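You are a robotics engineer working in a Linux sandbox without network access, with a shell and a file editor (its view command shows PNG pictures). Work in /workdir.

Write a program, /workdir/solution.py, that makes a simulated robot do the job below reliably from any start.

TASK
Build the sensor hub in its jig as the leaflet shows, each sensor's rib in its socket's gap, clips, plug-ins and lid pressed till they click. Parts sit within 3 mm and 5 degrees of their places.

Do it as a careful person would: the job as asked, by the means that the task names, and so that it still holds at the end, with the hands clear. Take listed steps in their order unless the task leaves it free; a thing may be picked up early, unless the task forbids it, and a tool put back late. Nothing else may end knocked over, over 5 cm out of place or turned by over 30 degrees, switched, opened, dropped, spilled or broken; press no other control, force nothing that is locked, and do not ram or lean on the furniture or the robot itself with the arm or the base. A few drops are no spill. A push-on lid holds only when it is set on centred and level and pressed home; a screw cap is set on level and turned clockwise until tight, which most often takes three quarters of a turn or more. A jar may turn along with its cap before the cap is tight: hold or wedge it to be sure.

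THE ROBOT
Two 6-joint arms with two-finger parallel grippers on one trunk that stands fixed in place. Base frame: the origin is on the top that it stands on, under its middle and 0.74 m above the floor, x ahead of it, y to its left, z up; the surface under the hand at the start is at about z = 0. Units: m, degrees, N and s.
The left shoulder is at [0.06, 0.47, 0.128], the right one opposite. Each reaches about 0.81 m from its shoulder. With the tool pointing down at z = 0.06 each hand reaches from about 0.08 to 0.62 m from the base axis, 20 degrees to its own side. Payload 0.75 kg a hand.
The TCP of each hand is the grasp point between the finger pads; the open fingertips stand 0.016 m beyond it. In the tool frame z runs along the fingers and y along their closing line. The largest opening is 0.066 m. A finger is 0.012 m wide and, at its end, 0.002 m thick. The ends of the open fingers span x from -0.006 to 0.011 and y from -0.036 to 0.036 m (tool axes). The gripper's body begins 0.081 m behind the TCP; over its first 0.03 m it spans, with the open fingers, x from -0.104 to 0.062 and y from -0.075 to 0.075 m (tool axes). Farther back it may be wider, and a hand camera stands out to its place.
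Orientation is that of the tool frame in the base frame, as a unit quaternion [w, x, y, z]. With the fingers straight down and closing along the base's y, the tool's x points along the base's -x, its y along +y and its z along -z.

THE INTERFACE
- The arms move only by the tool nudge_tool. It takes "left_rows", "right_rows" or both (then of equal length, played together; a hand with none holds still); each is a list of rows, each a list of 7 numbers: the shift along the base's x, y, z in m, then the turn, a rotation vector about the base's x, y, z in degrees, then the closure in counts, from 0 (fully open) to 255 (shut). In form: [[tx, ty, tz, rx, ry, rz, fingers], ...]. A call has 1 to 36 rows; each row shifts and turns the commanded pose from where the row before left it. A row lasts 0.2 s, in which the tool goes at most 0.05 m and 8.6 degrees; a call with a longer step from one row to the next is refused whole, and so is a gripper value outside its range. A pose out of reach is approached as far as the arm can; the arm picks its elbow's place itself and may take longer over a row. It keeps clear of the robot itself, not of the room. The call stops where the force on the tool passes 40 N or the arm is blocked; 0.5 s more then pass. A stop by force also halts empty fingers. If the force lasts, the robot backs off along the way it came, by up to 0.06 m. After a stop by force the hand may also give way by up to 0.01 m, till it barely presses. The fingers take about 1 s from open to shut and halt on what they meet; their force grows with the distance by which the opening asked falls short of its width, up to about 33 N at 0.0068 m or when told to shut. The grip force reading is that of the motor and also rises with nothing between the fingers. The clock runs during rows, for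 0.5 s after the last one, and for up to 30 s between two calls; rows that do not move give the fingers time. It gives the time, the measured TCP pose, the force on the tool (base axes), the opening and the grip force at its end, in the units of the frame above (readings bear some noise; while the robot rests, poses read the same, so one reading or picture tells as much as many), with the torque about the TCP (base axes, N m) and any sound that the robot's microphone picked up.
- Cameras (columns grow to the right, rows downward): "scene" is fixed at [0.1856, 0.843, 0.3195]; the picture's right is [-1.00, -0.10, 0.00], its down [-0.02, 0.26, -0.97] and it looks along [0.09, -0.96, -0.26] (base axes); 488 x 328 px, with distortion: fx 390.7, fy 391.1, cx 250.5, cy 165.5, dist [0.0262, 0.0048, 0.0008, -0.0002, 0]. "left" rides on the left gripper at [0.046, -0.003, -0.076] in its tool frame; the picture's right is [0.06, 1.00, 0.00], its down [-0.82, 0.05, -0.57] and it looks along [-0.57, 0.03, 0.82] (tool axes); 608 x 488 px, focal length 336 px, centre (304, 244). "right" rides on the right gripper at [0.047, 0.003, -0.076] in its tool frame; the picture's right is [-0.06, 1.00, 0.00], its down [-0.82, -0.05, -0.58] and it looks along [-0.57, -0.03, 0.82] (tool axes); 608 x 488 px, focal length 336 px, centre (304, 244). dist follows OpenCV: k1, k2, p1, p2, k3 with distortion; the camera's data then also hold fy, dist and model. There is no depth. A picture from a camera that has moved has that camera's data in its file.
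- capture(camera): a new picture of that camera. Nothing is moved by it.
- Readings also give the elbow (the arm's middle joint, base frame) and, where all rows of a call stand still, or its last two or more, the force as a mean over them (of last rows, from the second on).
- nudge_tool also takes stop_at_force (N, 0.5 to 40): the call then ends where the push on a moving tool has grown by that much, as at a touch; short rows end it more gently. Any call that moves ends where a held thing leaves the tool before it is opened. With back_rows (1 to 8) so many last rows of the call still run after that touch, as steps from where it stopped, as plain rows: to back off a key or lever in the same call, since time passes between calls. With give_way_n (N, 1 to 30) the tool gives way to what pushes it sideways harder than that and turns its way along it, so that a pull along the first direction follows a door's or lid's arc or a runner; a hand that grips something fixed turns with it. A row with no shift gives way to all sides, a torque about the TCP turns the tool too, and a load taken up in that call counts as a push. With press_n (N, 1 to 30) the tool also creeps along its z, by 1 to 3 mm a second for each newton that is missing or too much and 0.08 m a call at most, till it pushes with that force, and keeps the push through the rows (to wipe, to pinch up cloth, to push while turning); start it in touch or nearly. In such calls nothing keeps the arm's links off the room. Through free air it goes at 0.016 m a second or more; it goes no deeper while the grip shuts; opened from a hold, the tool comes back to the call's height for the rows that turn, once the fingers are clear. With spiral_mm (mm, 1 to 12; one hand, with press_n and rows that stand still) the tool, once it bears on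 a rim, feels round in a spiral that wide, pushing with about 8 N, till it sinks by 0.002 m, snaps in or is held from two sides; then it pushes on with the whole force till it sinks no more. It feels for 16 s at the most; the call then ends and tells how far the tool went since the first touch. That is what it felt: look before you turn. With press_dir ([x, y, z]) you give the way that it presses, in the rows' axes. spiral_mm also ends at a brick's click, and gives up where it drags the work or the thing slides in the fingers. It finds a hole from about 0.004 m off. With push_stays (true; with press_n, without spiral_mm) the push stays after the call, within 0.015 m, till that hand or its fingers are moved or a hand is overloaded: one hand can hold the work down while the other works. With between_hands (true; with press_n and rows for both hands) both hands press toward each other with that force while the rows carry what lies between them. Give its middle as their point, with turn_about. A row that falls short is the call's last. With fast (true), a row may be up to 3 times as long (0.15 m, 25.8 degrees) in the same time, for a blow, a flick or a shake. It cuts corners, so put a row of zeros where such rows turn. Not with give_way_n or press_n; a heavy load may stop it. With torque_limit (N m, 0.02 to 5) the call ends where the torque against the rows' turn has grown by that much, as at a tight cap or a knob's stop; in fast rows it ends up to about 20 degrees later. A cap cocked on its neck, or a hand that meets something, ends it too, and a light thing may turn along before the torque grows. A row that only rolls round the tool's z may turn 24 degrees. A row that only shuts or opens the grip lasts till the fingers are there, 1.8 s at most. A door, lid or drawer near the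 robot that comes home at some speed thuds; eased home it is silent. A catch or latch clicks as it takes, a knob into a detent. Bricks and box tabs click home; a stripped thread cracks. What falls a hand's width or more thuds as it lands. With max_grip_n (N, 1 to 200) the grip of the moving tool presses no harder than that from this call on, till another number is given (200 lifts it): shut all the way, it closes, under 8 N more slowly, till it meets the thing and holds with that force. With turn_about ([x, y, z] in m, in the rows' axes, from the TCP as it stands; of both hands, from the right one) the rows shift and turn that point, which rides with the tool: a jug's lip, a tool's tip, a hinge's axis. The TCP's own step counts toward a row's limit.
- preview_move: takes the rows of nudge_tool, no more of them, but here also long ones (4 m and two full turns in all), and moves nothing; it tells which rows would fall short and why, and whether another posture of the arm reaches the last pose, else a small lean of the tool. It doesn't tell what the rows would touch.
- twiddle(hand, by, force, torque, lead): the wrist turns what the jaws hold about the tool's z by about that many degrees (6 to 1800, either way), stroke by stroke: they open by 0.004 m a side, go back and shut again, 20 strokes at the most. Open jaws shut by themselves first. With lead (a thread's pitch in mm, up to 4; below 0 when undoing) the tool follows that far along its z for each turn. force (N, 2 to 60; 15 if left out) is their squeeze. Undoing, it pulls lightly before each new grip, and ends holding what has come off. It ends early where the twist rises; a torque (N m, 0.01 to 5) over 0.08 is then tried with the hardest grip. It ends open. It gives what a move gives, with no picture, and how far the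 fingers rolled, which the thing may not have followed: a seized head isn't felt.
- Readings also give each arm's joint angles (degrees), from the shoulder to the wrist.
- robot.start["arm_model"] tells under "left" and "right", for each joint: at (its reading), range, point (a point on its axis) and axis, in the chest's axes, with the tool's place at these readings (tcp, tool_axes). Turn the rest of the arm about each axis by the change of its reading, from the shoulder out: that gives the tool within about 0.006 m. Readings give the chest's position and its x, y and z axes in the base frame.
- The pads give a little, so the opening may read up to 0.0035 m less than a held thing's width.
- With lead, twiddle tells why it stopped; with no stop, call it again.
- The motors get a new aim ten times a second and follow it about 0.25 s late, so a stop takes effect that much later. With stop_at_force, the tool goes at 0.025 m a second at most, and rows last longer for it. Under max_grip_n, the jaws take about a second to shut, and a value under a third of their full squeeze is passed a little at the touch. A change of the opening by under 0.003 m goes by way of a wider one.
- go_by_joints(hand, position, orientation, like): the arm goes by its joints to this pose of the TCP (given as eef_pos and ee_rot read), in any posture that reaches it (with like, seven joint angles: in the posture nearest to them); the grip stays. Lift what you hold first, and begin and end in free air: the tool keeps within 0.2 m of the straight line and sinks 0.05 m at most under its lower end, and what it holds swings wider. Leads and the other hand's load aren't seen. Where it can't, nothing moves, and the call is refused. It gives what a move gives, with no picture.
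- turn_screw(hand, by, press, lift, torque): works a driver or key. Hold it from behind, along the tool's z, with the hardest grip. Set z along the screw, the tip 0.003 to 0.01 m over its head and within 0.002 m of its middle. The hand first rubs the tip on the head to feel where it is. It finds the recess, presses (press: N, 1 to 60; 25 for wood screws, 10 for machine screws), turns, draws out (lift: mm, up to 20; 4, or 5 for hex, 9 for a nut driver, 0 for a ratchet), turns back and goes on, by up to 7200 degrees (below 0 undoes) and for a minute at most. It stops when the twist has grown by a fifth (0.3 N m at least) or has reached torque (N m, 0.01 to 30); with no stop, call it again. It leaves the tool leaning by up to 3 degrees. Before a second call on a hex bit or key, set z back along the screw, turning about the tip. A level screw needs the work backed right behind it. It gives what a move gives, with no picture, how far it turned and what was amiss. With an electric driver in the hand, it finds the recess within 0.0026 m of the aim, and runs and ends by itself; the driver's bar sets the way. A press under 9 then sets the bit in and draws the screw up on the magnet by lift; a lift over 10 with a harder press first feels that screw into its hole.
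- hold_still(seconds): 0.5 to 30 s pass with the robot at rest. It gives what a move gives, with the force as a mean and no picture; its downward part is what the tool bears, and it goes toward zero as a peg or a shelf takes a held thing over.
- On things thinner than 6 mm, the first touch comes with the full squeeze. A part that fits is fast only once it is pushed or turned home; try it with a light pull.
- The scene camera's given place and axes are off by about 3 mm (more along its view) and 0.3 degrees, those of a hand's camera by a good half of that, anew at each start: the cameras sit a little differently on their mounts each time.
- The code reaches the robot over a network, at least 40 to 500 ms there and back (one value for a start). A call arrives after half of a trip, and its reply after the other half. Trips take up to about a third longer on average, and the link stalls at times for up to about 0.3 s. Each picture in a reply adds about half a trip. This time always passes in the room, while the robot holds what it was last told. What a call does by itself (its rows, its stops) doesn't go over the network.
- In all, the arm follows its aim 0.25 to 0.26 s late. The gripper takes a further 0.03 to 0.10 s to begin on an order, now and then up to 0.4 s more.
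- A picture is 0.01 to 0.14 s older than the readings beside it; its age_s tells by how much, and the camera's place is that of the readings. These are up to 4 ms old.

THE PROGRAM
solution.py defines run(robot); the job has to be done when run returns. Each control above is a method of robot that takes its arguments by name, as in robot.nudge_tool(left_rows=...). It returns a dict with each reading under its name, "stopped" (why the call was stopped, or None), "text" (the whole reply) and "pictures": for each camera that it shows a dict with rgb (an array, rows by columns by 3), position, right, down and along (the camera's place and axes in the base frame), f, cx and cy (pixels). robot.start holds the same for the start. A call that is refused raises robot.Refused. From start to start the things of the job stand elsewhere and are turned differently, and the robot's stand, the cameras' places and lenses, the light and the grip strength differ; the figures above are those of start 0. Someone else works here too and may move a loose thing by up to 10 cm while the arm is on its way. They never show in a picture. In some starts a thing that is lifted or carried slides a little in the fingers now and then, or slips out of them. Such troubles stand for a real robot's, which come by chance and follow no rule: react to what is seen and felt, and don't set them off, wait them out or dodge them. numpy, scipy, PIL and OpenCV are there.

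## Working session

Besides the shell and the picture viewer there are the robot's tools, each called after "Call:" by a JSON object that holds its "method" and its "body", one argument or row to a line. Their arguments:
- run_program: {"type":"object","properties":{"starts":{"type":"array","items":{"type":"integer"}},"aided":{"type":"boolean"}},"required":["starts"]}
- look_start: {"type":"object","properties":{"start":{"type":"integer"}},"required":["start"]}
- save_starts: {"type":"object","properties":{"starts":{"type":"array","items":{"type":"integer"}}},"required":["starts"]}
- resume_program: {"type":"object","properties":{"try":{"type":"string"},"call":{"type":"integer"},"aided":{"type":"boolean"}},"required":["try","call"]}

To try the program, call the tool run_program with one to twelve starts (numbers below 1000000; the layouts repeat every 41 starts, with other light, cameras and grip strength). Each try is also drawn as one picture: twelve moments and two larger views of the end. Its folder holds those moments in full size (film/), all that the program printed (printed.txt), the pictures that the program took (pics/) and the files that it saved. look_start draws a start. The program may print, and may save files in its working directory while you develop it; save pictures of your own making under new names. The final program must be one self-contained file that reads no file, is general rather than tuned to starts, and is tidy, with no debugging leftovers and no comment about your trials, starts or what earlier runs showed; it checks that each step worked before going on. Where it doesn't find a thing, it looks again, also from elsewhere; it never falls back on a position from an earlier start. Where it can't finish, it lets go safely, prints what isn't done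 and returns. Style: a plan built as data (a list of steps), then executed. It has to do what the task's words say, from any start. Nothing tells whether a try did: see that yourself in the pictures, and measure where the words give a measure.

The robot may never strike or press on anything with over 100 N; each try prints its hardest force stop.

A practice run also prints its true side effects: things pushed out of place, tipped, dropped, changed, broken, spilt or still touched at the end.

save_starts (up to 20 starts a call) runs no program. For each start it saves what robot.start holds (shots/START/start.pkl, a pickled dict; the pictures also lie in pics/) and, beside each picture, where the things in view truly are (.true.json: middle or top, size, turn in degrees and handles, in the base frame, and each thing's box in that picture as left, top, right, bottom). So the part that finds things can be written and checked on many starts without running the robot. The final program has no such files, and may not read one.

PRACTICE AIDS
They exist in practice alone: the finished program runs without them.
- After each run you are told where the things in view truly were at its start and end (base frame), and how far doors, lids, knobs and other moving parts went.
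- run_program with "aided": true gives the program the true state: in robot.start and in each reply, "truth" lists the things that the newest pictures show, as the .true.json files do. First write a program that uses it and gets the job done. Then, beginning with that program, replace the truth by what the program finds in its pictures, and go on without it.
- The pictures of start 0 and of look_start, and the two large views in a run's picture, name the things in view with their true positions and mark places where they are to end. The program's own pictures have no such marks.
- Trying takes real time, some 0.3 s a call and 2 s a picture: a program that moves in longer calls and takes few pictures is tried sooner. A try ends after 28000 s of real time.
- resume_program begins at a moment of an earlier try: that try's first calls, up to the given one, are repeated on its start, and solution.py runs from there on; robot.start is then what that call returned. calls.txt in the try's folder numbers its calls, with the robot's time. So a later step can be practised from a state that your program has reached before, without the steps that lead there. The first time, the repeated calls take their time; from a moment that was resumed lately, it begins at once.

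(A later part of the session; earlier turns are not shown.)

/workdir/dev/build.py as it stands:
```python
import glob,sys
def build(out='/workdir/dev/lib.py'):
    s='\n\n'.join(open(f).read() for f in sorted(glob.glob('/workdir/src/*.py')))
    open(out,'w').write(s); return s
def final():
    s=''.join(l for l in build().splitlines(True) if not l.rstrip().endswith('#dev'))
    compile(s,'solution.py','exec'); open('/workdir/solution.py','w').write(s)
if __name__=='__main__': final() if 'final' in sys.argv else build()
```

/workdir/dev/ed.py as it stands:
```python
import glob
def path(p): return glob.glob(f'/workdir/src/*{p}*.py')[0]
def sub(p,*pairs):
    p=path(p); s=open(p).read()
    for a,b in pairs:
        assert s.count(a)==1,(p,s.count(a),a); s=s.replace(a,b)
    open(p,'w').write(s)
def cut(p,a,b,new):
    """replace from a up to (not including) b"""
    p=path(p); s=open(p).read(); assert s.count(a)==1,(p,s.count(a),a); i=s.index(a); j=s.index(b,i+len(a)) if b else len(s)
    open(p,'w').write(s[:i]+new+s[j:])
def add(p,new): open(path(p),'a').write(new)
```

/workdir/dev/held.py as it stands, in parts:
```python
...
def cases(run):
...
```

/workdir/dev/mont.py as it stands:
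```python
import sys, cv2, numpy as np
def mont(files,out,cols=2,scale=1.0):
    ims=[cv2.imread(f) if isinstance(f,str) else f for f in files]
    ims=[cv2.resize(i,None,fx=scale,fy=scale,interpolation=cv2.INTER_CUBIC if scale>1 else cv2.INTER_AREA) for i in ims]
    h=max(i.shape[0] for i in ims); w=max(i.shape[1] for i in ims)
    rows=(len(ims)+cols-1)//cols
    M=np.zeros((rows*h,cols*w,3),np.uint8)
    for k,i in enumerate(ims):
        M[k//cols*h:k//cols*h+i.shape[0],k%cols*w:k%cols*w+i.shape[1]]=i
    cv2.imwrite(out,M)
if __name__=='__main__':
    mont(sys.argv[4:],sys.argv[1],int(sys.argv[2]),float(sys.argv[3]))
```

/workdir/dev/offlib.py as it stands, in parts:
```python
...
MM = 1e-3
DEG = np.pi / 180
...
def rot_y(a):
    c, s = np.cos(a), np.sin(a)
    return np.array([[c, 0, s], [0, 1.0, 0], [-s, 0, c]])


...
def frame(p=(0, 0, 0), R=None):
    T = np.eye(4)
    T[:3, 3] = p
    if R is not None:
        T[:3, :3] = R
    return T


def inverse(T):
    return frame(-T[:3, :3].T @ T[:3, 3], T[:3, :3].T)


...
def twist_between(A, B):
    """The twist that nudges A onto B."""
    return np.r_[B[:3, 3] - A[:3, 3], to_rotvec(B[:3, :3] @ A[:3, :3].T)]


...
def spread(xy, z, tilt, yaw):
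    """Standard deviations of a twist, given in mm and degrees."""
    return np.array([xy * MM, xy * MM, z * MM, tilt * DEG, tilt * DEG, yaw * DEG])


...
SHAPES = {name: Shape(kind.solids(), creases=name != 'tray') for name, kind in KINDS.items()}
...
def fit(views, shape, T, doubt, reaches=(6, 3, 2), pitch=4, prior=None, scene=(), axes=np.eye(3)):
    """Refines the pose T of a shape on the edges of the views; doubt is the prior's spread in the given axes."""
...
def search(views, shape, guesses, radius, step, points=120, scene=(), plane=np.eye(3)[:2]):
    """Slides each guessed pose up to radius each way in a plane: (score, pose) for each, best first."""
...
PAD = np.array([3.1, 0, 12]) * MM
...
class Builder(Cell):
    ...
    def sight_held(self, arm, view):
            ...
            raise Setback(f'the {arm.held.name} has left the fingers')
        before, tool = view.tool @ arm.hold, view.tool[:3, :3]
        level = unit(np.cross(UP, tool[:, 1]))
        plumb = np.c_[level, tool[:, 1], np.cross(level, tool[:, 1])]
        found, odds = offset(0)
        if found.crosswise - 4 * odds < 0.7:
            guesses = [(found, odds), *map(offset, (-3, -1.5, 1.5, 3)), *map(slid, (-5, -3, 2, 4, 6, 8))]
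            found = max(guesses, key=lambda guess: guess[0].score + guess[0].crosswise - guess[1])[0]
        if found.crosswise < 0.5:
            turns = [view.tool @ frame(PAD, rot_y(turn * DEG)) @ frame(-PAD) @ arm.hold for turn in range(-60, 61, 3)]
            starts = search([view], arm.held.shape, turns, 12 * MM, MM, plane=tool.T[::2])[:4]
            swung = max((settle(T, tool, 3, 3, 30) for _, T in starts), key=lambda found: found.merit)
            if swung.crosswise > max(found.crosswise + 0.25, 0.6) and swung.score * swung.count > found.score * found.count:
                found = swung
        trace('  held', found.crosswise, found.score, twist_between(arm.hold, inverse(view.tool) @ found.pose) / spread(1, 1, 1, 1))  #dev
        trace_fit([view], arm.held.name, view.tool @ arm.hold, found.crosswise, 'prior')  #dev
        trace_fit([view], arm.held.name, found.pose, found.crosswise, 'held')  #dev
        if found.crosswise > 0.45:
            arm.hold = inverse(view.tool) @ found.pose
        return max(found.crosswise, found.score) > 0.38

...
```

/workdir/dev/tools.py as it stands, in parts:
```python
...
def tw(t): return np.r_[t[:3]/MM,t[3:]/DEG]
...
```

```bash
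cd /workdir/dev && python3 - <<'E'
from ed import *
sub('skills',("        if found.crosswise < 0.5:\n","        if found.score + found.crosswise < 0.85:\n"),
("if swung.crosswise > max(found.crosswise + 0.25, 0.6) and swung.score * swung.count > found.score * found.count:","if swung.score + swung.crosswise > max(found.score + found.crosswise + 0.45, 1.15):"))
E
cat > t1.py <<'E'
from tools import *
from held import cases
v,name,hold,scene,n=[c for c in cases('016_start87') if c[1]=='board'][0]; sh=SHAPES[name]; tool=v.tool[:3,:3]
turns=[v.tool@frame(PAD,rot_y(t*DEG))@frame(-PAD)@hold for t in range(-60,61,3)]
for rad,step in((12,1),(12,2)):
  for s,T in search([v],sh,turns,rad*MM,step*MM,plane=tool.T[::2])[:4]:
    f=fit([v],sh,T,np.array([3,.4,3,.5,30,.5])*spread(1,1,1,1),(12,8,4,2),3,v.tool@hold,scene,tool)
    print(round(s,2),tw(twist_between(hold,inverse(v.tool)@T)),round(f.score,2),tw(twist_between(hold,inverse(v.tool)@f.pose)))
E
python3 t1.py
```

```text
0.23 [ -3.08   0.   -12.45  -0.   -54.    -0.  ] 0.36 [ -3.83   1.04 -12.53  -0.43 -52.81   2.08]
0.22 [ -4.97   0.   -17.48  -0.   -39.    -0.  ] 0.3 [ -6.19  -0.2  -16.1   -0.05 -37.3    1.27]
0.22 [ -2.26   0.   -10.05  -0.   -42.    -0.  ] 0.37 [ -3.26   0.31 -10.4   -1.11 -41.3    1.78]
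0.21 [ -3.92   0.   -10.84  -0.   -51.    -0.  ] 0.37 [ -4.8    0.9  -10.81  -1.33 -49.31   2.27]
0.24 [  0.79   0.   -17.07  -0.   -57.    -0.  ] 0.3 [  0.46   0.56 -15.73   0.98 -56.5   -0.04]
0.24 [ -3.08   0.   -12.45  -0.   -54.    -0.  ] 0.36 [ -3.83   1.04 -12.53  -0.43 -52.81   2.08]
0.24 [  1.27   0.   -15.23  -0.   -48.    -0.  ] 0.3 [  0.55   0.71 -13.84  -1.13 -45.66   0.56]
0.24 [ -0.26   0.   -16.05  -0.   -42.    -0.  ] 0.35 [ -1.92   0.56 -15.58  -0.57 -42.08   1.9 ]
```

```bash
cd /workdir; wc -l src/*.py; ls runs | tail -20; cat dev/build.py dev/stub.py dev/brief.py
```

```text
   126 src/00_head.py
   139 src/10_solids.py
   147 src/20_models.py
   212 src/30_view.py
   269 src/40_arm.py
    37 src/50_bench.py
    88 src/55_calibrate.py
   219 src/60_find.py
   174 src/65_grasps.py
   192 src/70_cell.py
   357 src/80_skills.py
    33 src/90_plan.py
  1993 total
013_start9
014_start19
014_start2
014_start3
014_start35
014_start38
014_start41
015_start38
016_start101
016_start105
016_start109
016_start110
016_start111
016_start83
016_start84
016_start85
016_start87
016_start91
017_start85
018_start85
import glob,sys
def build(out='/workdir/dev/lib.py'):
    s='\n\n'.join(open(f).read() for f in sorted(glob.glob('/workdir/src/*.py')))
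    open(out,'w').write(s); return s
def final():
    s=''.join(l for l in build().splitlines(True) if not l.rstrip().endswith('#dev'))
    compile(s,'solution.py','exec'); open('/workdir/solution.py','w').write(s)
if __name__=='__main__': final() if 'final' in sys.argv else build()
import os, sys
os.environ['OPENBLAS_NUM_THREADS'] = '1'
sys.path.insert(0, '/workdir/dev')
from lib import run
import sys,re,glob
import numpy as np
args=[a for a in sys.argv[1:] if a[0]!='-']; ALL='-a' in sys.argv
def vec(l): return np.array(re.findall(r'\[([^\]]*)\]',l)[0].split(),float)
dirs=[d for a in args for d in sorted(glob.glob(f'/workdir/runs/{a}' if 'start' in a else f'/workdir/runs/{a}_start*'))]
for d in dirs:
    print('==',d.split('/')[-1]); line=''; odd=False; n=0; ok=''
    for l in list(open(d+'/log.txt'))+['CHECKPOINT end']:
        l=re.sub(r' +',' ',l.strip()).replace('[ ','[').replace(' ]',']'); raw=l.split(' '); l=re.sub(r'(\.\d)\d+',r'\1',l)
        w=l.split(' ')
        if w[0]=='CHECKPOINT':
            if ALL or odd or n>2: print(line)
            elif n: ok+=f' {line.split()[1] if "BODY" not in line.split()[1] else line.split()[2]}'[:3]+str(n)*(n>1)
            line=w[1]; odd=False; n=0
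        elif w[0]=='MOVE': line+=' '+w[1]+' '+l.split('] ',1)[1].replace('direct','D').replace('left','L').replace('right','R').replace('. ',' ').replace('.]',']')
        elif w[0]=='gripped': line+=' g'+w[1]
        elif w[0]=='held':
            v=vec(l)
            if float(raw[1])<.6 or np.abs(v[:3]).max()>2.5 or abs(v[4])>7: line+=f' SLID{raw[1]}{v[[0,2,4]].tolist()}'.replace(',',''); odd=True
        elif w[0]=='hover': n+=1; line+=' |'
        elif w[0] in('enter','down') : line+=' '+w[0][0]+l[len(w[0])+1:].split('] ')[0]+']'
        elif w[0].startswith('press'): line+=' p%.1f'%vec(l)[2]
        elif w[0]=='PLACED': line+=' => '+raw[2]+' '+' '.join(w[3:6])
        elif w[0]=='SETBACK': line+=' '+l[:70]; odd=True
        elif w[0]=='tight': line+=' TIGHT'+w[2]*1; odd|=float(w[2])<min(float(w[3]),8)
        elif w[0]=='arrived' and np.abs(vec(l)).max()>10: line+=' ARR'+l[8:]; odd=True
        if 'heard' in l: s=l.split('heard: ')[1].split(' stop')[0].upper(); line+=' '+s; odd|=s.strip()!='SNAP'
        if 'stopped' in l and w[0]!='SETBACK': line+=' STOP'; odd=True
        if 'preview' not in l:
            if 'body' in l and not line.endswith('BODY'): line+=' BODY'; odd=True
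            if 'stretched' in l and not line.endswith('STRETCH'): line+=' STRETCH'; odd=True
    print('  plain:',ok)
```

```bash
cd /workdir; cat src/80_skills.py
```

```text
# ---------------------------------------------------------------------------- handling parts

ATTEMPTS = 8
PRESSES = (5, 8, 11, 14, 17, 20)                                                      # N
DITHERS = [(0, 0), (0, 0), (1, 0), (-1, 0), (0, 0.8), (0, -0.8), (2, 0), (-2, 0)]     # mm along and across the pads


def in_place(part, goal):
    """Whether a part is within the task's limits of a pose."""
    turn = tilt_of(part.pose) if KINDS[part.name].turns > 2 else min(angle_between(part.pose, T) for T in alike(part.name, goal))
    return norm(part.middle - carry(goal, part.shape.middle)) < 3 * MM and turn < 5 * DEG


class Builder(Cell):
    """Carries out the steps of the plan."""

    def __init__(self, robot):
        super().__init__(robot)
        self.troubles = Setback, robot.Refused
        self.busy_at = np.array(WORK_MIDDLE)
        self.fitted = {}          # the part that each finished step put in
        self.latched = 0          # how many catches hold, by what was heard before this step

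    @property
    def clicked(self):
        """Whether the last catch heard during this step took."""
        return self.sounds[-1:] == [1]

    def loose(self, *names):
        return [part for part in self.named(*names) if part not in self.fixed]

    def candidates(self, name, goal):
        """The loose parts of a kind, or only one that is in the goal's way; if none is known, they are looked for."""
        for turn in TOURS:
            if not self.loose(name):
                self.take_stock(self.grand_tour(turn))
        if not self.loose(name):
            raise Impasse(f'no {name} is to be seen')
        return [part for part in self.loose(name) if norm((part.middle - goal[:3, 3])[:2]) < 0.025] or self.loose(name)

    def choose(self, name, goal):
        """The next move to make, the part that it moves, and whether it ends at the goal."""
        def each(planner):
            return [(planner(self.arms, name, part.pose, goal, self.besides(part), spared), part, planner is plan_move)
                    for part in parts]

        parts, spared = self.candidates(name, goal), RIMS.get(name, 0) + FREEBOARD
        self.busy_at = parts[0].middle
        plans = each(plan_move)
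        if min(cost_of(plan[0]) for plan in plans) > 9:
            plans += each(plan_detour)
        best = min(plans, key=lambda plan: cost_of(plan[0]))
        if best[0]:
            return best
        gap = lambda thing: thing.distance(self.busy_at, limit=0.07)
        for part in sorted(self.loose(*GRIPS), key=gap):
            move = gap(part) < 0.07 and plan_shift(self.arms, part, self.besides(part))
            if move:
                return move, part, False
        raise Setback(f'there is no way to grasp the {name}')

    def fetch(self, name, goal):
        """Takes hold of a part of that kind in a grasp that suits the goal; gives that move."""
        for _ in range(5):
            move, part, direct = self.choose(name, goal)
            self.busy_at = part.middle
            trace('MOVE', part.name, part.pose[:3, 3] / MM, move.arm.side, 'direct' * direct, move.cost, move.width / MM, np.round([np.arcsin(-s.tool[2, 0]) / DEG for s in move[4:]]))  #dev
            move.arm.tried.append(move.start.tool)
            if self.approach(part, move):
                self.grasp(part, move, move.width - 3.5 * MM if direct else 0)
                if direct:
                    return move
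                self.set_down(move.arm, move.end.tool @ move.hold, move.width + 2 * move.end.gap)
        raise Setback(f'the {name} will not lie so that it can be fitted')

    def approach(self, part, move):
        """Looks at a part from just above it; tells whether it lies as the move was planned."""
        arm, planned = move.arm, move.start.tool @ move.hold
        self.park(self.other(arm))
        T = hover(move.start.tool)
        wide = min(move.width + 0.03, WIDEST)
        roomy = clearance(self.things, *arm.body(arm.joints_for(T)[0], wide), 0.01) > 0.005
        arm.open_to(wide if roomy and arm.allows(T, wide) else move.width + 2 * move.start.gap)
        if not self.travel(arm, T):
            raise Setback(f'the hand does not get to the {part.name}')
        found = self.refit([arm.look()], part, planned)
        if found.score < 0.55:
            self.things.remove(part)
            raise Setback(f'the {part.name} is not where it was')
        part.pose = found.pose
        return norm(part.middle - carry(planned, part.shape.middle)) < 4 * MM and angle_between(planned, part.pose) < 10 * DEG

    def grasp(self, part, move, thinnest):
        arm, T = move.arm, part.pose @ inverse(move.hold)
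        arm.open_to(move.width + 2 * move.start.gap)
        above = raised(T, 0.016)
        for _ in range(3):
            arm.go(above, 0.008)
            arm.home_in(above, move.start.gap / 4)
            arm.sink(T)
            trace('  lowered', -arm.miss(T) / MM)  #dev
            if norm(arm.miss(T)) < 2.5 * MM and arm.miss(T)[2] < 1.5 * MM:
                break
        if norm(arm.miss(T)) > 4 * MM:
            raise Setback(f'the fingers do not get round the {part.name}')
        arm.bear(0)
        arm.open_to(0)
        offset = (inverse(arm.pose) @ part.pose - move.hold)[:3, 3]
        trace('  gripped', arm.opening / MM, move.width / MM, offset / MM)  #dev
        if not max(thinnest, 1.2 * MM) < arm.opening < move.width + 3 * MM:
            arm.open_to(move.width + 2 * move.start.gap)
            raise Setback(f'the fingers did not close on the {part.name}')
        arm.held = part
        arm.hold = arm.first_hold = shifted(move.hold, offset * (1, 0, 1))
        self.things.remove(part)

    def carry_to(self, arm, pose):
        arm.go(raised(arm.pose, 0.02), 0.007)
        self.busy_at = pose[:3, 3]
        if not self.travel(arm, pose @ inverse(arm.hold)):
            raise Setback(f'the {arm.held.name} cannot be brought to its place')

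    def sight_held(self, arm, view):
        """Sees whether the part sits between the pads as it did, or has slid, or even turned; tells whether it was made out."""
        def settle(T, axes, across, along, pitch):
            doubt = np.array([across, 0.4, along, 0.5, pitch, 0.5]) * spread(1, 1, 1, 1)
            return fit([view], arm.held.shape, T, doubt, (4, 3, 2), 3, before, self.things, axes)

        def offset(mm):
            found = settle(shifted(before, mm * MM * tool[:, 0]), tool, 0.5, 0.03, 0.1)
            return found, min((norm((found.pose - before)[:3, 3]) / (5 * MM)) ** 2, 0.25)

        def slid(mm):
            unclear = 1 / (norm(np.cross(plumb[:, 2], unit(carry(view.tool, PAD) - view.eye))) + 0.01)
            return settle(shifted(before, mm * MM * plumb[:, 2]), plumb, 0.03, 2, 0.1), (0.07 if mm > 0 else 0.12) * unclear

        if arm.opening < MM:
            raise Setback(f'the {arm.held.name} has left the fingers')
        before, tool = view.tool @ arm.hold, view.tool[:3, :3]
        level = unit(np.cross(UP, tool[:, 1]))
        plumb = np.c_[level, tool[:, 1], np.cross(level, tool[:, 1])]
        found, odds = offset(0)
        if found.crosswise - 4 * odds < 0.7:
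            guesses = [(found, odds), *map(offset, (-3, -1.5, 1.5, 3)), *map(slid, (-5, -3, 2, 4, 6, 8))]
            found = max(guesses, key=lambda guess: guess[0].score + guess[0].crosswise - guess[1])[0]
        if found.score + found.crosswise < 0.85:
            turns = [view.tool @ frame(PAD, rot_y(turn * DEG)) @ frame(-PAD) @ arm.hold for turn in range(-60, 61, 3)]
            starts = search([view], arm.held.shape, turns, 12 * MM, MM, plane=tool.T[::2])[:4]
            swung = max((settle(T, tool, 3, 3, 30) for _, T in starts), key=lambda found: found.merit)
            if swung.score + swung.crosswise > max(found.score + found.crosswise + 0.45, 1.15):
                found = swung
        trace('  held', found.crosswise, found.score, twist_between(arm.hold, inverse(view.tool) @ found.pose) / spread(1, 1, 1, 1))  #dev
        trace_fit([view], arm.held.name, view.tool @ arm.hold, found.crosswise, 'prior')  #dev
        trace_fit([view], arm.held.name, found.pose, found.crosswise, 'held')  #dev
        if found.crosswise > 0.45:
            arm.hold = inverse(view.tool) @ found.pose
        return max(found.crosswise, found.score) > 0.38

    def sight_anchor(self, view, anchor, *hiding):
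        """Where the jig or the board is by this view, which makes up for what error the arm has left."""
        found = fit([view], anchor.shape, anchor.pose, spread(1, 0.5, 0.2, 0.5), (8, 4, 2), 4,
                    scene=self.besides(anchor) + list(hiding))
        trace('  anchor', found.score, found.count, twist_between(anchor.pose, found.pose) / spread(1, 1, 1, 1))  #dev
        trace_fit([view], anchor.name, found.pose, found.score, 'anchor')  #dev
        return found.pose if found.score > 0.4 else anchor.pose

    def let_go(self, arm, pose, opening):
        """Opens the fingers and draws them off a part, which is left at that pose."""
        part, arm.held = arm.held, None
        part.pose = pose
        self.things.append(part)
        arm.bear(0.5)
        arm.open_to(opening)
        arm.go(raised(arm.pose, 0.035), 0.009)
        return part

    def set_down(self, arm, pose, opening):
        self.carry_to(arm, raised(pose, 0.018))
        self.sight_held(arm, arm.look())
        T = pose @ inverse(arm.hold)
        arm.home_in(raised(T, 0.01), 1.5 * MM)
        arm.sink(raised(T, 3 * MM))
        arm.lower(raised(T, -MM))
        self.let_go(arm, pose, opening)

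    def line_up(self, arm, anchor, seat, above, dither):
        """Brings the held part that high over its seat, by eye; gives the tool's pose when it is home."""
        name = arm.held.name
        for _ in range(4):
            view = arm.look()
            if not self.sight_held(arm, view):
                raise Setback(f'the {name} cannot be made out between the fingers')
            slide = arm.hold @ inverse(arm.first_hold)
            if norm(carry(slide, PAD) - PAD) > 6 * MM or tilt_of(slide) > 12 * DEG:
                raise Setback(f'the {name} has slid too far in the fingers')
            home = self.sight_anchor(view, anchor, Thing(name, view.tool @ arm.hold)) @ seat @ inverse(arm.hold)
            home = shifted(home, dither @ np.array([np.cross(UP, home[:3, 1]), home[:3, 1]]) * MM)
            over, point = raised(home, above), arm.hold[:3, 3]
            steady = norm(arm.miss(over, point)) < 6 * MM and angle_between(arm.pose, home) < 2 * DEG
            arm.home_in(over, 0.5 * MM, point)
            if steady and norm(arm.miss(over, point)[:2]) < 1.5 * MM:
                return home
        raise Setback(f'the {name} cannot be lined up')

    def press(self, arm, forces, enough):
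        """Bears on the held part harder and harder till that is enough; tells whether it was."""
        for newtons in forces:
            if enough() or not arm.bear(newtons, arm.hold[:3, 3]):
                break
            trace(f'  press{newtons}', -arm.miss(self.home, arm.hold[:3, 3]) / MM)  #dev
        return enough()

    def push_in(self, arm, home, step):
        """Lowers the lined-up part and presses it no harder than it takes; tells whether it went in."""
        point = arm.hold[:3, 3]
        height = lambda: -arm.miss(home, point)[2] / MM
        self.home = home  #dev
        report = lambda tag: trace('  ' + tag, -arm.miss(home, point) / MM, twist_between(home, arm.pose)[3:] / DEG)  #dev
        report('hover')  #dev
        if step.entry > 8:
            arm.lower(raised(home, (step.entry - 6) * MM), point)
            report('enter')  #dev
            if not self.press(arm, (2, 4), lambda: height() < step.entry - 2):
                return False
            arm.lower(raised(shifted(home, -arm.miss(home, point) * (0.5, 0.5, 0)), -MM), point)
        else:
            arm.lower(home, point)
        report('down')  #dev
        if not step.clicks:
            return self.press(arm, (2, 5), lambda: height() < 1.5) or height() < step.entry / 3
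        is_home = lambda: self.clicked or height() < -3
        if not self.press(arm, PRESSES[:2], is_home) and height() < max(step.entry - 1, 3.3):
            self.press(arm, PRESSES[2:], is_home)
        return self.clicked

    def insert(self, arm, anchor, goal, step):
        """Brings the held part home; one that already stands in its place is first just pressed."""
        self.home = arm.pose  #dev
        if step.clicks and in_place(arm.held, raised(goal, MM)):
            if self.press(arm, PRESSES[:4], lambda: self.clicked):
                return
        self.carry_to(arm, raised(goal, (step.entry + 16) * MM))
        silent = 0
        for dither in DITHERS:
            home = self.line_up(arm, anchor, inverse(anchor.pose) @ goal, (step.entry + 4) * MM, dither)
            if self.push_in(arm, home, step):
                return
            silent += -arm.miss(home)[2] < 1.5 * MM
            arm.go(raised(home, (step.entry + 9) * MM), 0.004)
            if silent > 1:
                raise Setback(f'the {step.part} goes down without a click')
        raise Setback(f'the {step.part} will not go in')

    def inspect(self, arm, anchor, part):
        """Looks whether a part that was just let go is in its seat."""
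        view = arm.look()
        seat = self.sight_anchor(view, anchor) @ inverse(anchor.pose) @ part.pose
        found = fit([view], part.shape, seat, spread(1, 0.7, 1, 2), (8, 4, 2), 3, scene=self.besides(part))
        trace_fit([view], part.name, found.pose, found.score, 'placed')  #dev
        trace('PLACED', part.name, found.score, twist_between(seat, found.pose) / spread(1, 1, 1, 1))  #dev
        if found.score < 0.45 or not in_place(Thing(part.name, found.pose), seat):
            raise Setback(f'the {part.name} does not seem to sit in its place')
        if part.name == 'board':
            part.pose = nudged(part.pose, twist_between(seat, found.pose) * (1, 1, 0, 0, 0, 1))

    def install(self, step):
        anchor, move = self.named(step.on)[0], self.fetch(step.part, self.goal_of(step))
        arm, goal = move.arm, move.end.tool @ move.hold
        self.insert(arm, anchor, goal, step)
        part = self.let_go(arm, goal, move.width + 2 * min(move.end.gap, 3.5 * MM))
        arm.open_to(move.width + 0.03)
        self.inspect(arm, anchor, part)

    def put_aside(self, arm):
        """Sets down what is held, well out of the way."""
        arm.go(raised(arm.pose, 0.02), 0.007)
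        self.sight_held(arm, arm.look())
        pose = plan_landing(arm, self.things)
        if pose is None:
            raise Setback(f'there is no room to set the {arm.held.name} down')
        self.set_down(arm, pose, arm.opening + 8 * MM)

    def empty_hands(self):
        """Gets rid of what is held, and lifts the hands.  A part that has clicked home, or meets the bench early, stays there."""
        for arm in self.arms:
            if arm.held:
                arm.open_to(0)
                grounded = arm.pose[2, 3] < 0.075 and self.named('jig')[0].distance(arm.pose[:3, 3] * (1, 1, 0)) > 0.03
                if arm.opening < MM:
                    self.busy_at, arm.held = arm.pose[:3, 3] * (1, 1, 0), None
                elif self.clicked or grounded and arm.balked:
                    self.let_go(arm, arm.pose @ arm.hold, arm.opening + 8 * MM)
                else:
                    self.put_aside(arm)
            if arm.pose[2, 3] < 0.1:
                arm.go(arm.aloft(raised(arm.pose, 0.02), 0.02), 0.008)

    def goal_of(self, step):
        return self.named(step.on)[0].pose @ frame(np.array(step.at) * MM)

    def carry_out(self, step):
        """Works at a step till a part is seen to sit in its place and, where it should, was heard to click."""
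        goal = self.goal_of(step)
        seated = lambda: [part for part in self.loose(step.part) if in_place(part, goal) and (self.clicked or not step.clicks)]
        for attempt in range(ATTEMPTS):
            try:
                if attempt:
                    self.empty_hands()
                    self.take_stock(self.look_round(self.busy_at))
                if not seated():
                    self.install(step)
                if seated():
                    return self.finish(step, seated()[0])
            except self.troubles as setback:
                print(f'Trying again: {setback}')
                trace('SETBACK', setback)  #dev
        raise Impasse(f'the {step.part} could not be fitted')

    def finish(self, step, part):
        self.fitted[step] = part
        self.fixed.append(part)
        self.latched += sum(self.sounds)
        self.sounds.clear()

    def secure(self):
        """If a catch was heard to let go, goes over the parts fitted so far, nearest first, till it has taken again."""
        steps = sorted((step for step in self.fitted if step.clicks), key=lambda s: norm(self.fitted[s].middle - self.busy_at))
        for step in steps[1:]:
            if self.latched >= len(steps):
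                break
            self.fixed.remove(self.fitted.pop(step))
            goal = self.goal_of(step)
            self.take_stock(self.look_round(goal[:3, 3]))
            standing = [part for part in self.loose(step.part) if in_place(part, goal)]
            if standing and self.press_again(standing[0], goal):
                self.finish(step, standing[0])
            else:
                self.carry_out(step)
        self.latched = len(steps)

    def press_again(self, part, goal):
        """Presses a part that stands in its place, latched or not; tells whether that went smoothly."""
        try:
            move = self.fetch(part.name, goal)
            self.press(move.arm, PRESSES[:4], lambda: self.clicked)
            self.let_go(move.arm, part.pose, move.width + 2 * move.start.gap)
            return True
        except self.troubles:
            self.empty_hands()
            return False

    def withdraw(self):
        for action in [self.empty_hands] + [functools.partial(self.park, arm) for arm in self.arms]:
            try:
                action()
            except self.troubles as setback:
                print(f'While withdrawing: {setback}')
```

```bash
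cd /workdir; cat src/90_plan.py src/00_head.py; cat dev/devlog.py
```

```text
# ---------------------------------------------------------------------------- the plan

# A part, what it goes on, where (mm), how far above that it first meets its stud or socket, and whether it clicks home.
Step = namedtuple('Step', 'part on at entry clicks')
BOARD_LEVEL = FLOOR + SPACER_HEIGHT
PLAN = [
    *[Step('spacer', 'jig', (*stud, FLOOR), 24, False) for stud in STUDS],
    Step('board', 'jig', (0, 0, BOARD_LEVEL), 11, False),
    *[Step('clip', 'jig', (*stud, BOARD_LEVEL + BOARD_THICKNESS), 9.5, True) for stud in STUDS],
    *[Step('relay', 'board', (*socket, BOARD_THICKNESS), RIMS['relay'], True) for socket in RELAY_SOCKETS],
    Step('fuse', 'board', (*FUSE_SOCKET, BOARD_THICKNESS), RIMS['fuse'], True),
    Step('block', 'board', (*BLOCK_SOCKET, BOARD_THICKNESS), RIMS['block'], True),
    *[Step('sensor', 'board', (*socket, BOARD_THICKNESS), RIMS['sensor'], True) for socket in SENSOR_SOCKETS],
    Step('lid', 'jig', (0, 0, 14), 6.4, True),
]


def run(robot):
    builder = Builder(robot)
    builder = restore(robot) or builder  #dev
    try:
        if robot.start['time_s'] > 1: builder.survey = int  #dev
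        builder.survey()
        for step in PLAN:
            if step in builder.fitted: continue  #dev
            checkpoint(builder, step)  #dev
            builder.secure()
            builder.carry_out(step)
        print('The hub is built.')
    except (Impasse, *builder.troubles) as reason:
        print(f'Stopped: {reason}. Not fitted: ' + ', '.join(step.part for step in PLAN if step not in builder.fitted))
    checkpoint(builder, 'end')  #dev
    builder.withdraw()
"""Builds the sensor hub in its jig.

The leaflet's steps are held in PLAN.  Every part is found in the hand cameras' pictures by
fitting a solid model to its edges, is carried by whichever arm and grasp suit both its present
and its final pose (by way of a free spot on the bench where none does), is lined up by eye,
pushed home and checked before the next step begins.
"""
import functools
import itertools
import re
from collections import namedtuple

import cv2
import numpy as np
from scipy.spatial.distance import cdist
from scipy.spatial.transform import Rotation

cv2.setNumThreads(1)

MM = 1e-3
DEG = np.pi / 180
UP = np.array([0.0, 0.0, 1.0])
DOWNWARD = np.diag([-1.0, 1.0, -1.0])
from devlog import trace, trace_move, trace_view, trace_fit, trace_preview, checkpoint, restore  #dev


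# ---------------------------------------------------------------------------- geometry

def rot_x(a):
    c, s = np.cos(a), np.sin(a)
    return np.array([[1.0, 0, 0], [0, c, -s], [0, s, c]])


def rot_y(a):
    c, s = np.cos(a), np.sin(a)
    return np.array([[c, 0, s], [0, 1.0, 0], [-s, 0, c]])


def rot_z(a):
    c, s = np.cos(a), np.sin(a)
    return np.array([[c, -s, 0], [s, c, 0], [0, 0, 1.0]])


def from_rotvec(v):
    return cv2.Rodrigues(np.asarray(v, float))[0]


def to_rotvec(R):
    return Rotation.from_matrix(R).as_rotvec()


def frame(p=(0, 0, 0), R=None):
    T = np.eye(4)
    T[:3, 3] = p
    if R is not None:
        T[:3, :3] = R
    return T


def inverse(T):
    return frame(-T[:3, :3].T @ T[:3, 3], T[:3, :3].T)


def carry(T, points):
    return np.asarray(points) @ T[:3, :3].T + T[:3, 3]


def shifted(T, by):
    return frame(T[:3, 3] + by, T[:3, :3])


def raised(T, by):
    return shifted(T, by * UP)


def nudged(T, twist):
    """T shifted by twist[:3] and turned about its own origin by twist[3:], both in outer axes."""
    return frame(T[:3, 3] + twist[:3], from_rotvec(twist[3:]) @ T[:3, :3])


def turned(T, angle, about=None):
    """T turned about the upright through a point, by default its own origin."""
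    about = T[:3, 3] if about is None else about
    return frame(about, rot_z(angle)) @ frame(-about) @ T


def twist_between(A, B):
    """The twist that nudges A onto B."""
    return np.r_[B[:3, 3] - A[:3, 3], to_rotvec(B[:3, :3] @ A[:3, :3].T)]


def angle_between(A, B):
    return np.arccos(np.clip(((A[:3, :3] * B[:3, :3]).sum() - 1) / 2, -1, 1))


def lever(r):
    """The matrix that turns a twist about a point into the same twist about that point plus r."""
    M = np.eye(6)
    M[:3, 3:] = np.cross(r, np.eye(3))
    return M


def norm(v):
    return np.linalg.norm(v, axis=-1)


def unit(v):
    v = np.asarray(v, float)
    return v / np.maximum(norm(v), 1e-12)[..., None]


def wrap(a):
    return (a + np.pi) % (2 * np.pi) - np.pi


def heading(v):
    return np.arctan2(v[1], v[0])


def tilt_of(T):
    return np.arccos(np.clip(T[2, 2], -1, 1))


def spread(xy, z, tilt, yaw):
    """Standard deviations of a twist, given in mm and degrees."""
    return np.array([xy * MM, xy * MM, z * MM, tilt * DEG, tilt * DEG, yaw * DEG])
import os,time,pickle,numpy as np
np.set_printoptions(suppress=True,precision=2,linewidth=200)
LIVE='_start' in os.getcwd()
START=int(os.getcwd().split('_start')[-1].split('_')[0].split('/')[0]) if LIVE else 0
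LOG=open('log.txt','a') if LIVE else None
QUIET=False; N=[0]; CALLS=[0]; T0=time.time()
def fmt(x): return f'{x:.3g}' if isinstance(x,(float,np.floating)) else str(x)
def trace(*a):
    if LIVE or not QUIET: print(*map(fmt,a),file=LOG,flush=True)
def trace_preview(text,n):
    CALLS[0]+=1; trace(f'    c{CALLS[0]} preview',n,text.split('short:')[-1][:120])
def trace_move(arm,rows,options=None):
    CALLS[0]+=1; r=arm.reply; extra=[l for l in r['text'].split('\n') if not l.startswith(('time_s','left_','right_','chest','stops so far','left joints','right joints','truth'))]
    trace(f'    c{CALLS[0]} t{r["time_s"]} r{time.time()-T0:.0f}',arm.side[0],len(rows),(arm.pose[:3,3]*1e3).round(1),'F',arm.force,'o',round(arm.opening*1e3,1),r[arm.side+'_gripper_force'],options or '',*extra)
    if r.get('truth') and arm.held:
        with open('moves.pkl','ab') as f: pickle.dump(dict(call=CALLS[0],name=arm.held.name,tool=arm.pose,hold=arm.hold,first=arm.first_hold,truth=r['truth']),f)
def trace_view(view,reply):
    picture=view.picture
    CALLS[0]+=1; a=view.arm; view.id=N[0]; N[0]+=1
    with open('views.pkl','ab') as f: pickle.dump(dict(id=view.id,side=a.side,picture=picture,q=view.q,opening=view.opening,error=a.error,mount=a.mount,call=CALLS[0],truth=reply.get('truth')),f)
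    trace(f'    c{CALLS[0]} view',view.id,*[l for l in reply['text'].splitlines() if 'heard' in l])
def trace_fit(views,name,pose,score,tag=''):
    if LIVE:
        with open('fits.pkl','ab') as f: pickle.dump(dict(ids=[getattr(v,'id',-1) for v in views],name=name,pose=pose,score=score,tag=tag),f)
def checkpoint(builder,label):
    if not LIVE: return
    arms=builder.arms; robot=arms[0].robot; t=max(a.reply['time_s'] for a in arms)
    for a in arms: a.robot=None
    import copy
    b=copy.copy(builder); b.troubles=None
    with open(f'state_{CALLS[0]}.pkl','wb') as f: pickle.dump((b,N[0]),f)
    for a in arms: a.robot=robot
    with open('states.txt','a') as f: print(CALLS[0],t,label,file=f)
    trace('CHECKPOINT',CALLS[0],label)
def restore(robot):
    import glob
    if robot.start['time_s']<1:
        pickle.dump(robot.start,open('start.pkl','wb')); return None
    run,call=open('/workdir/dev/resume.txt').read().split()
    d=glob.glob(f'/workdir/runs/{run}*_start{START}')[0]
    os.system(f'cp {d}/start.pkl .')
    b,N[0]=pickle.load(open(f'{d}/state_{call}.pkl','rb')); CALLS[0]=int(call)
    for a in b.arms: a.robot=robot
    import lib; b.troubles=lib.Setback,robot.Refused
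    return b
```

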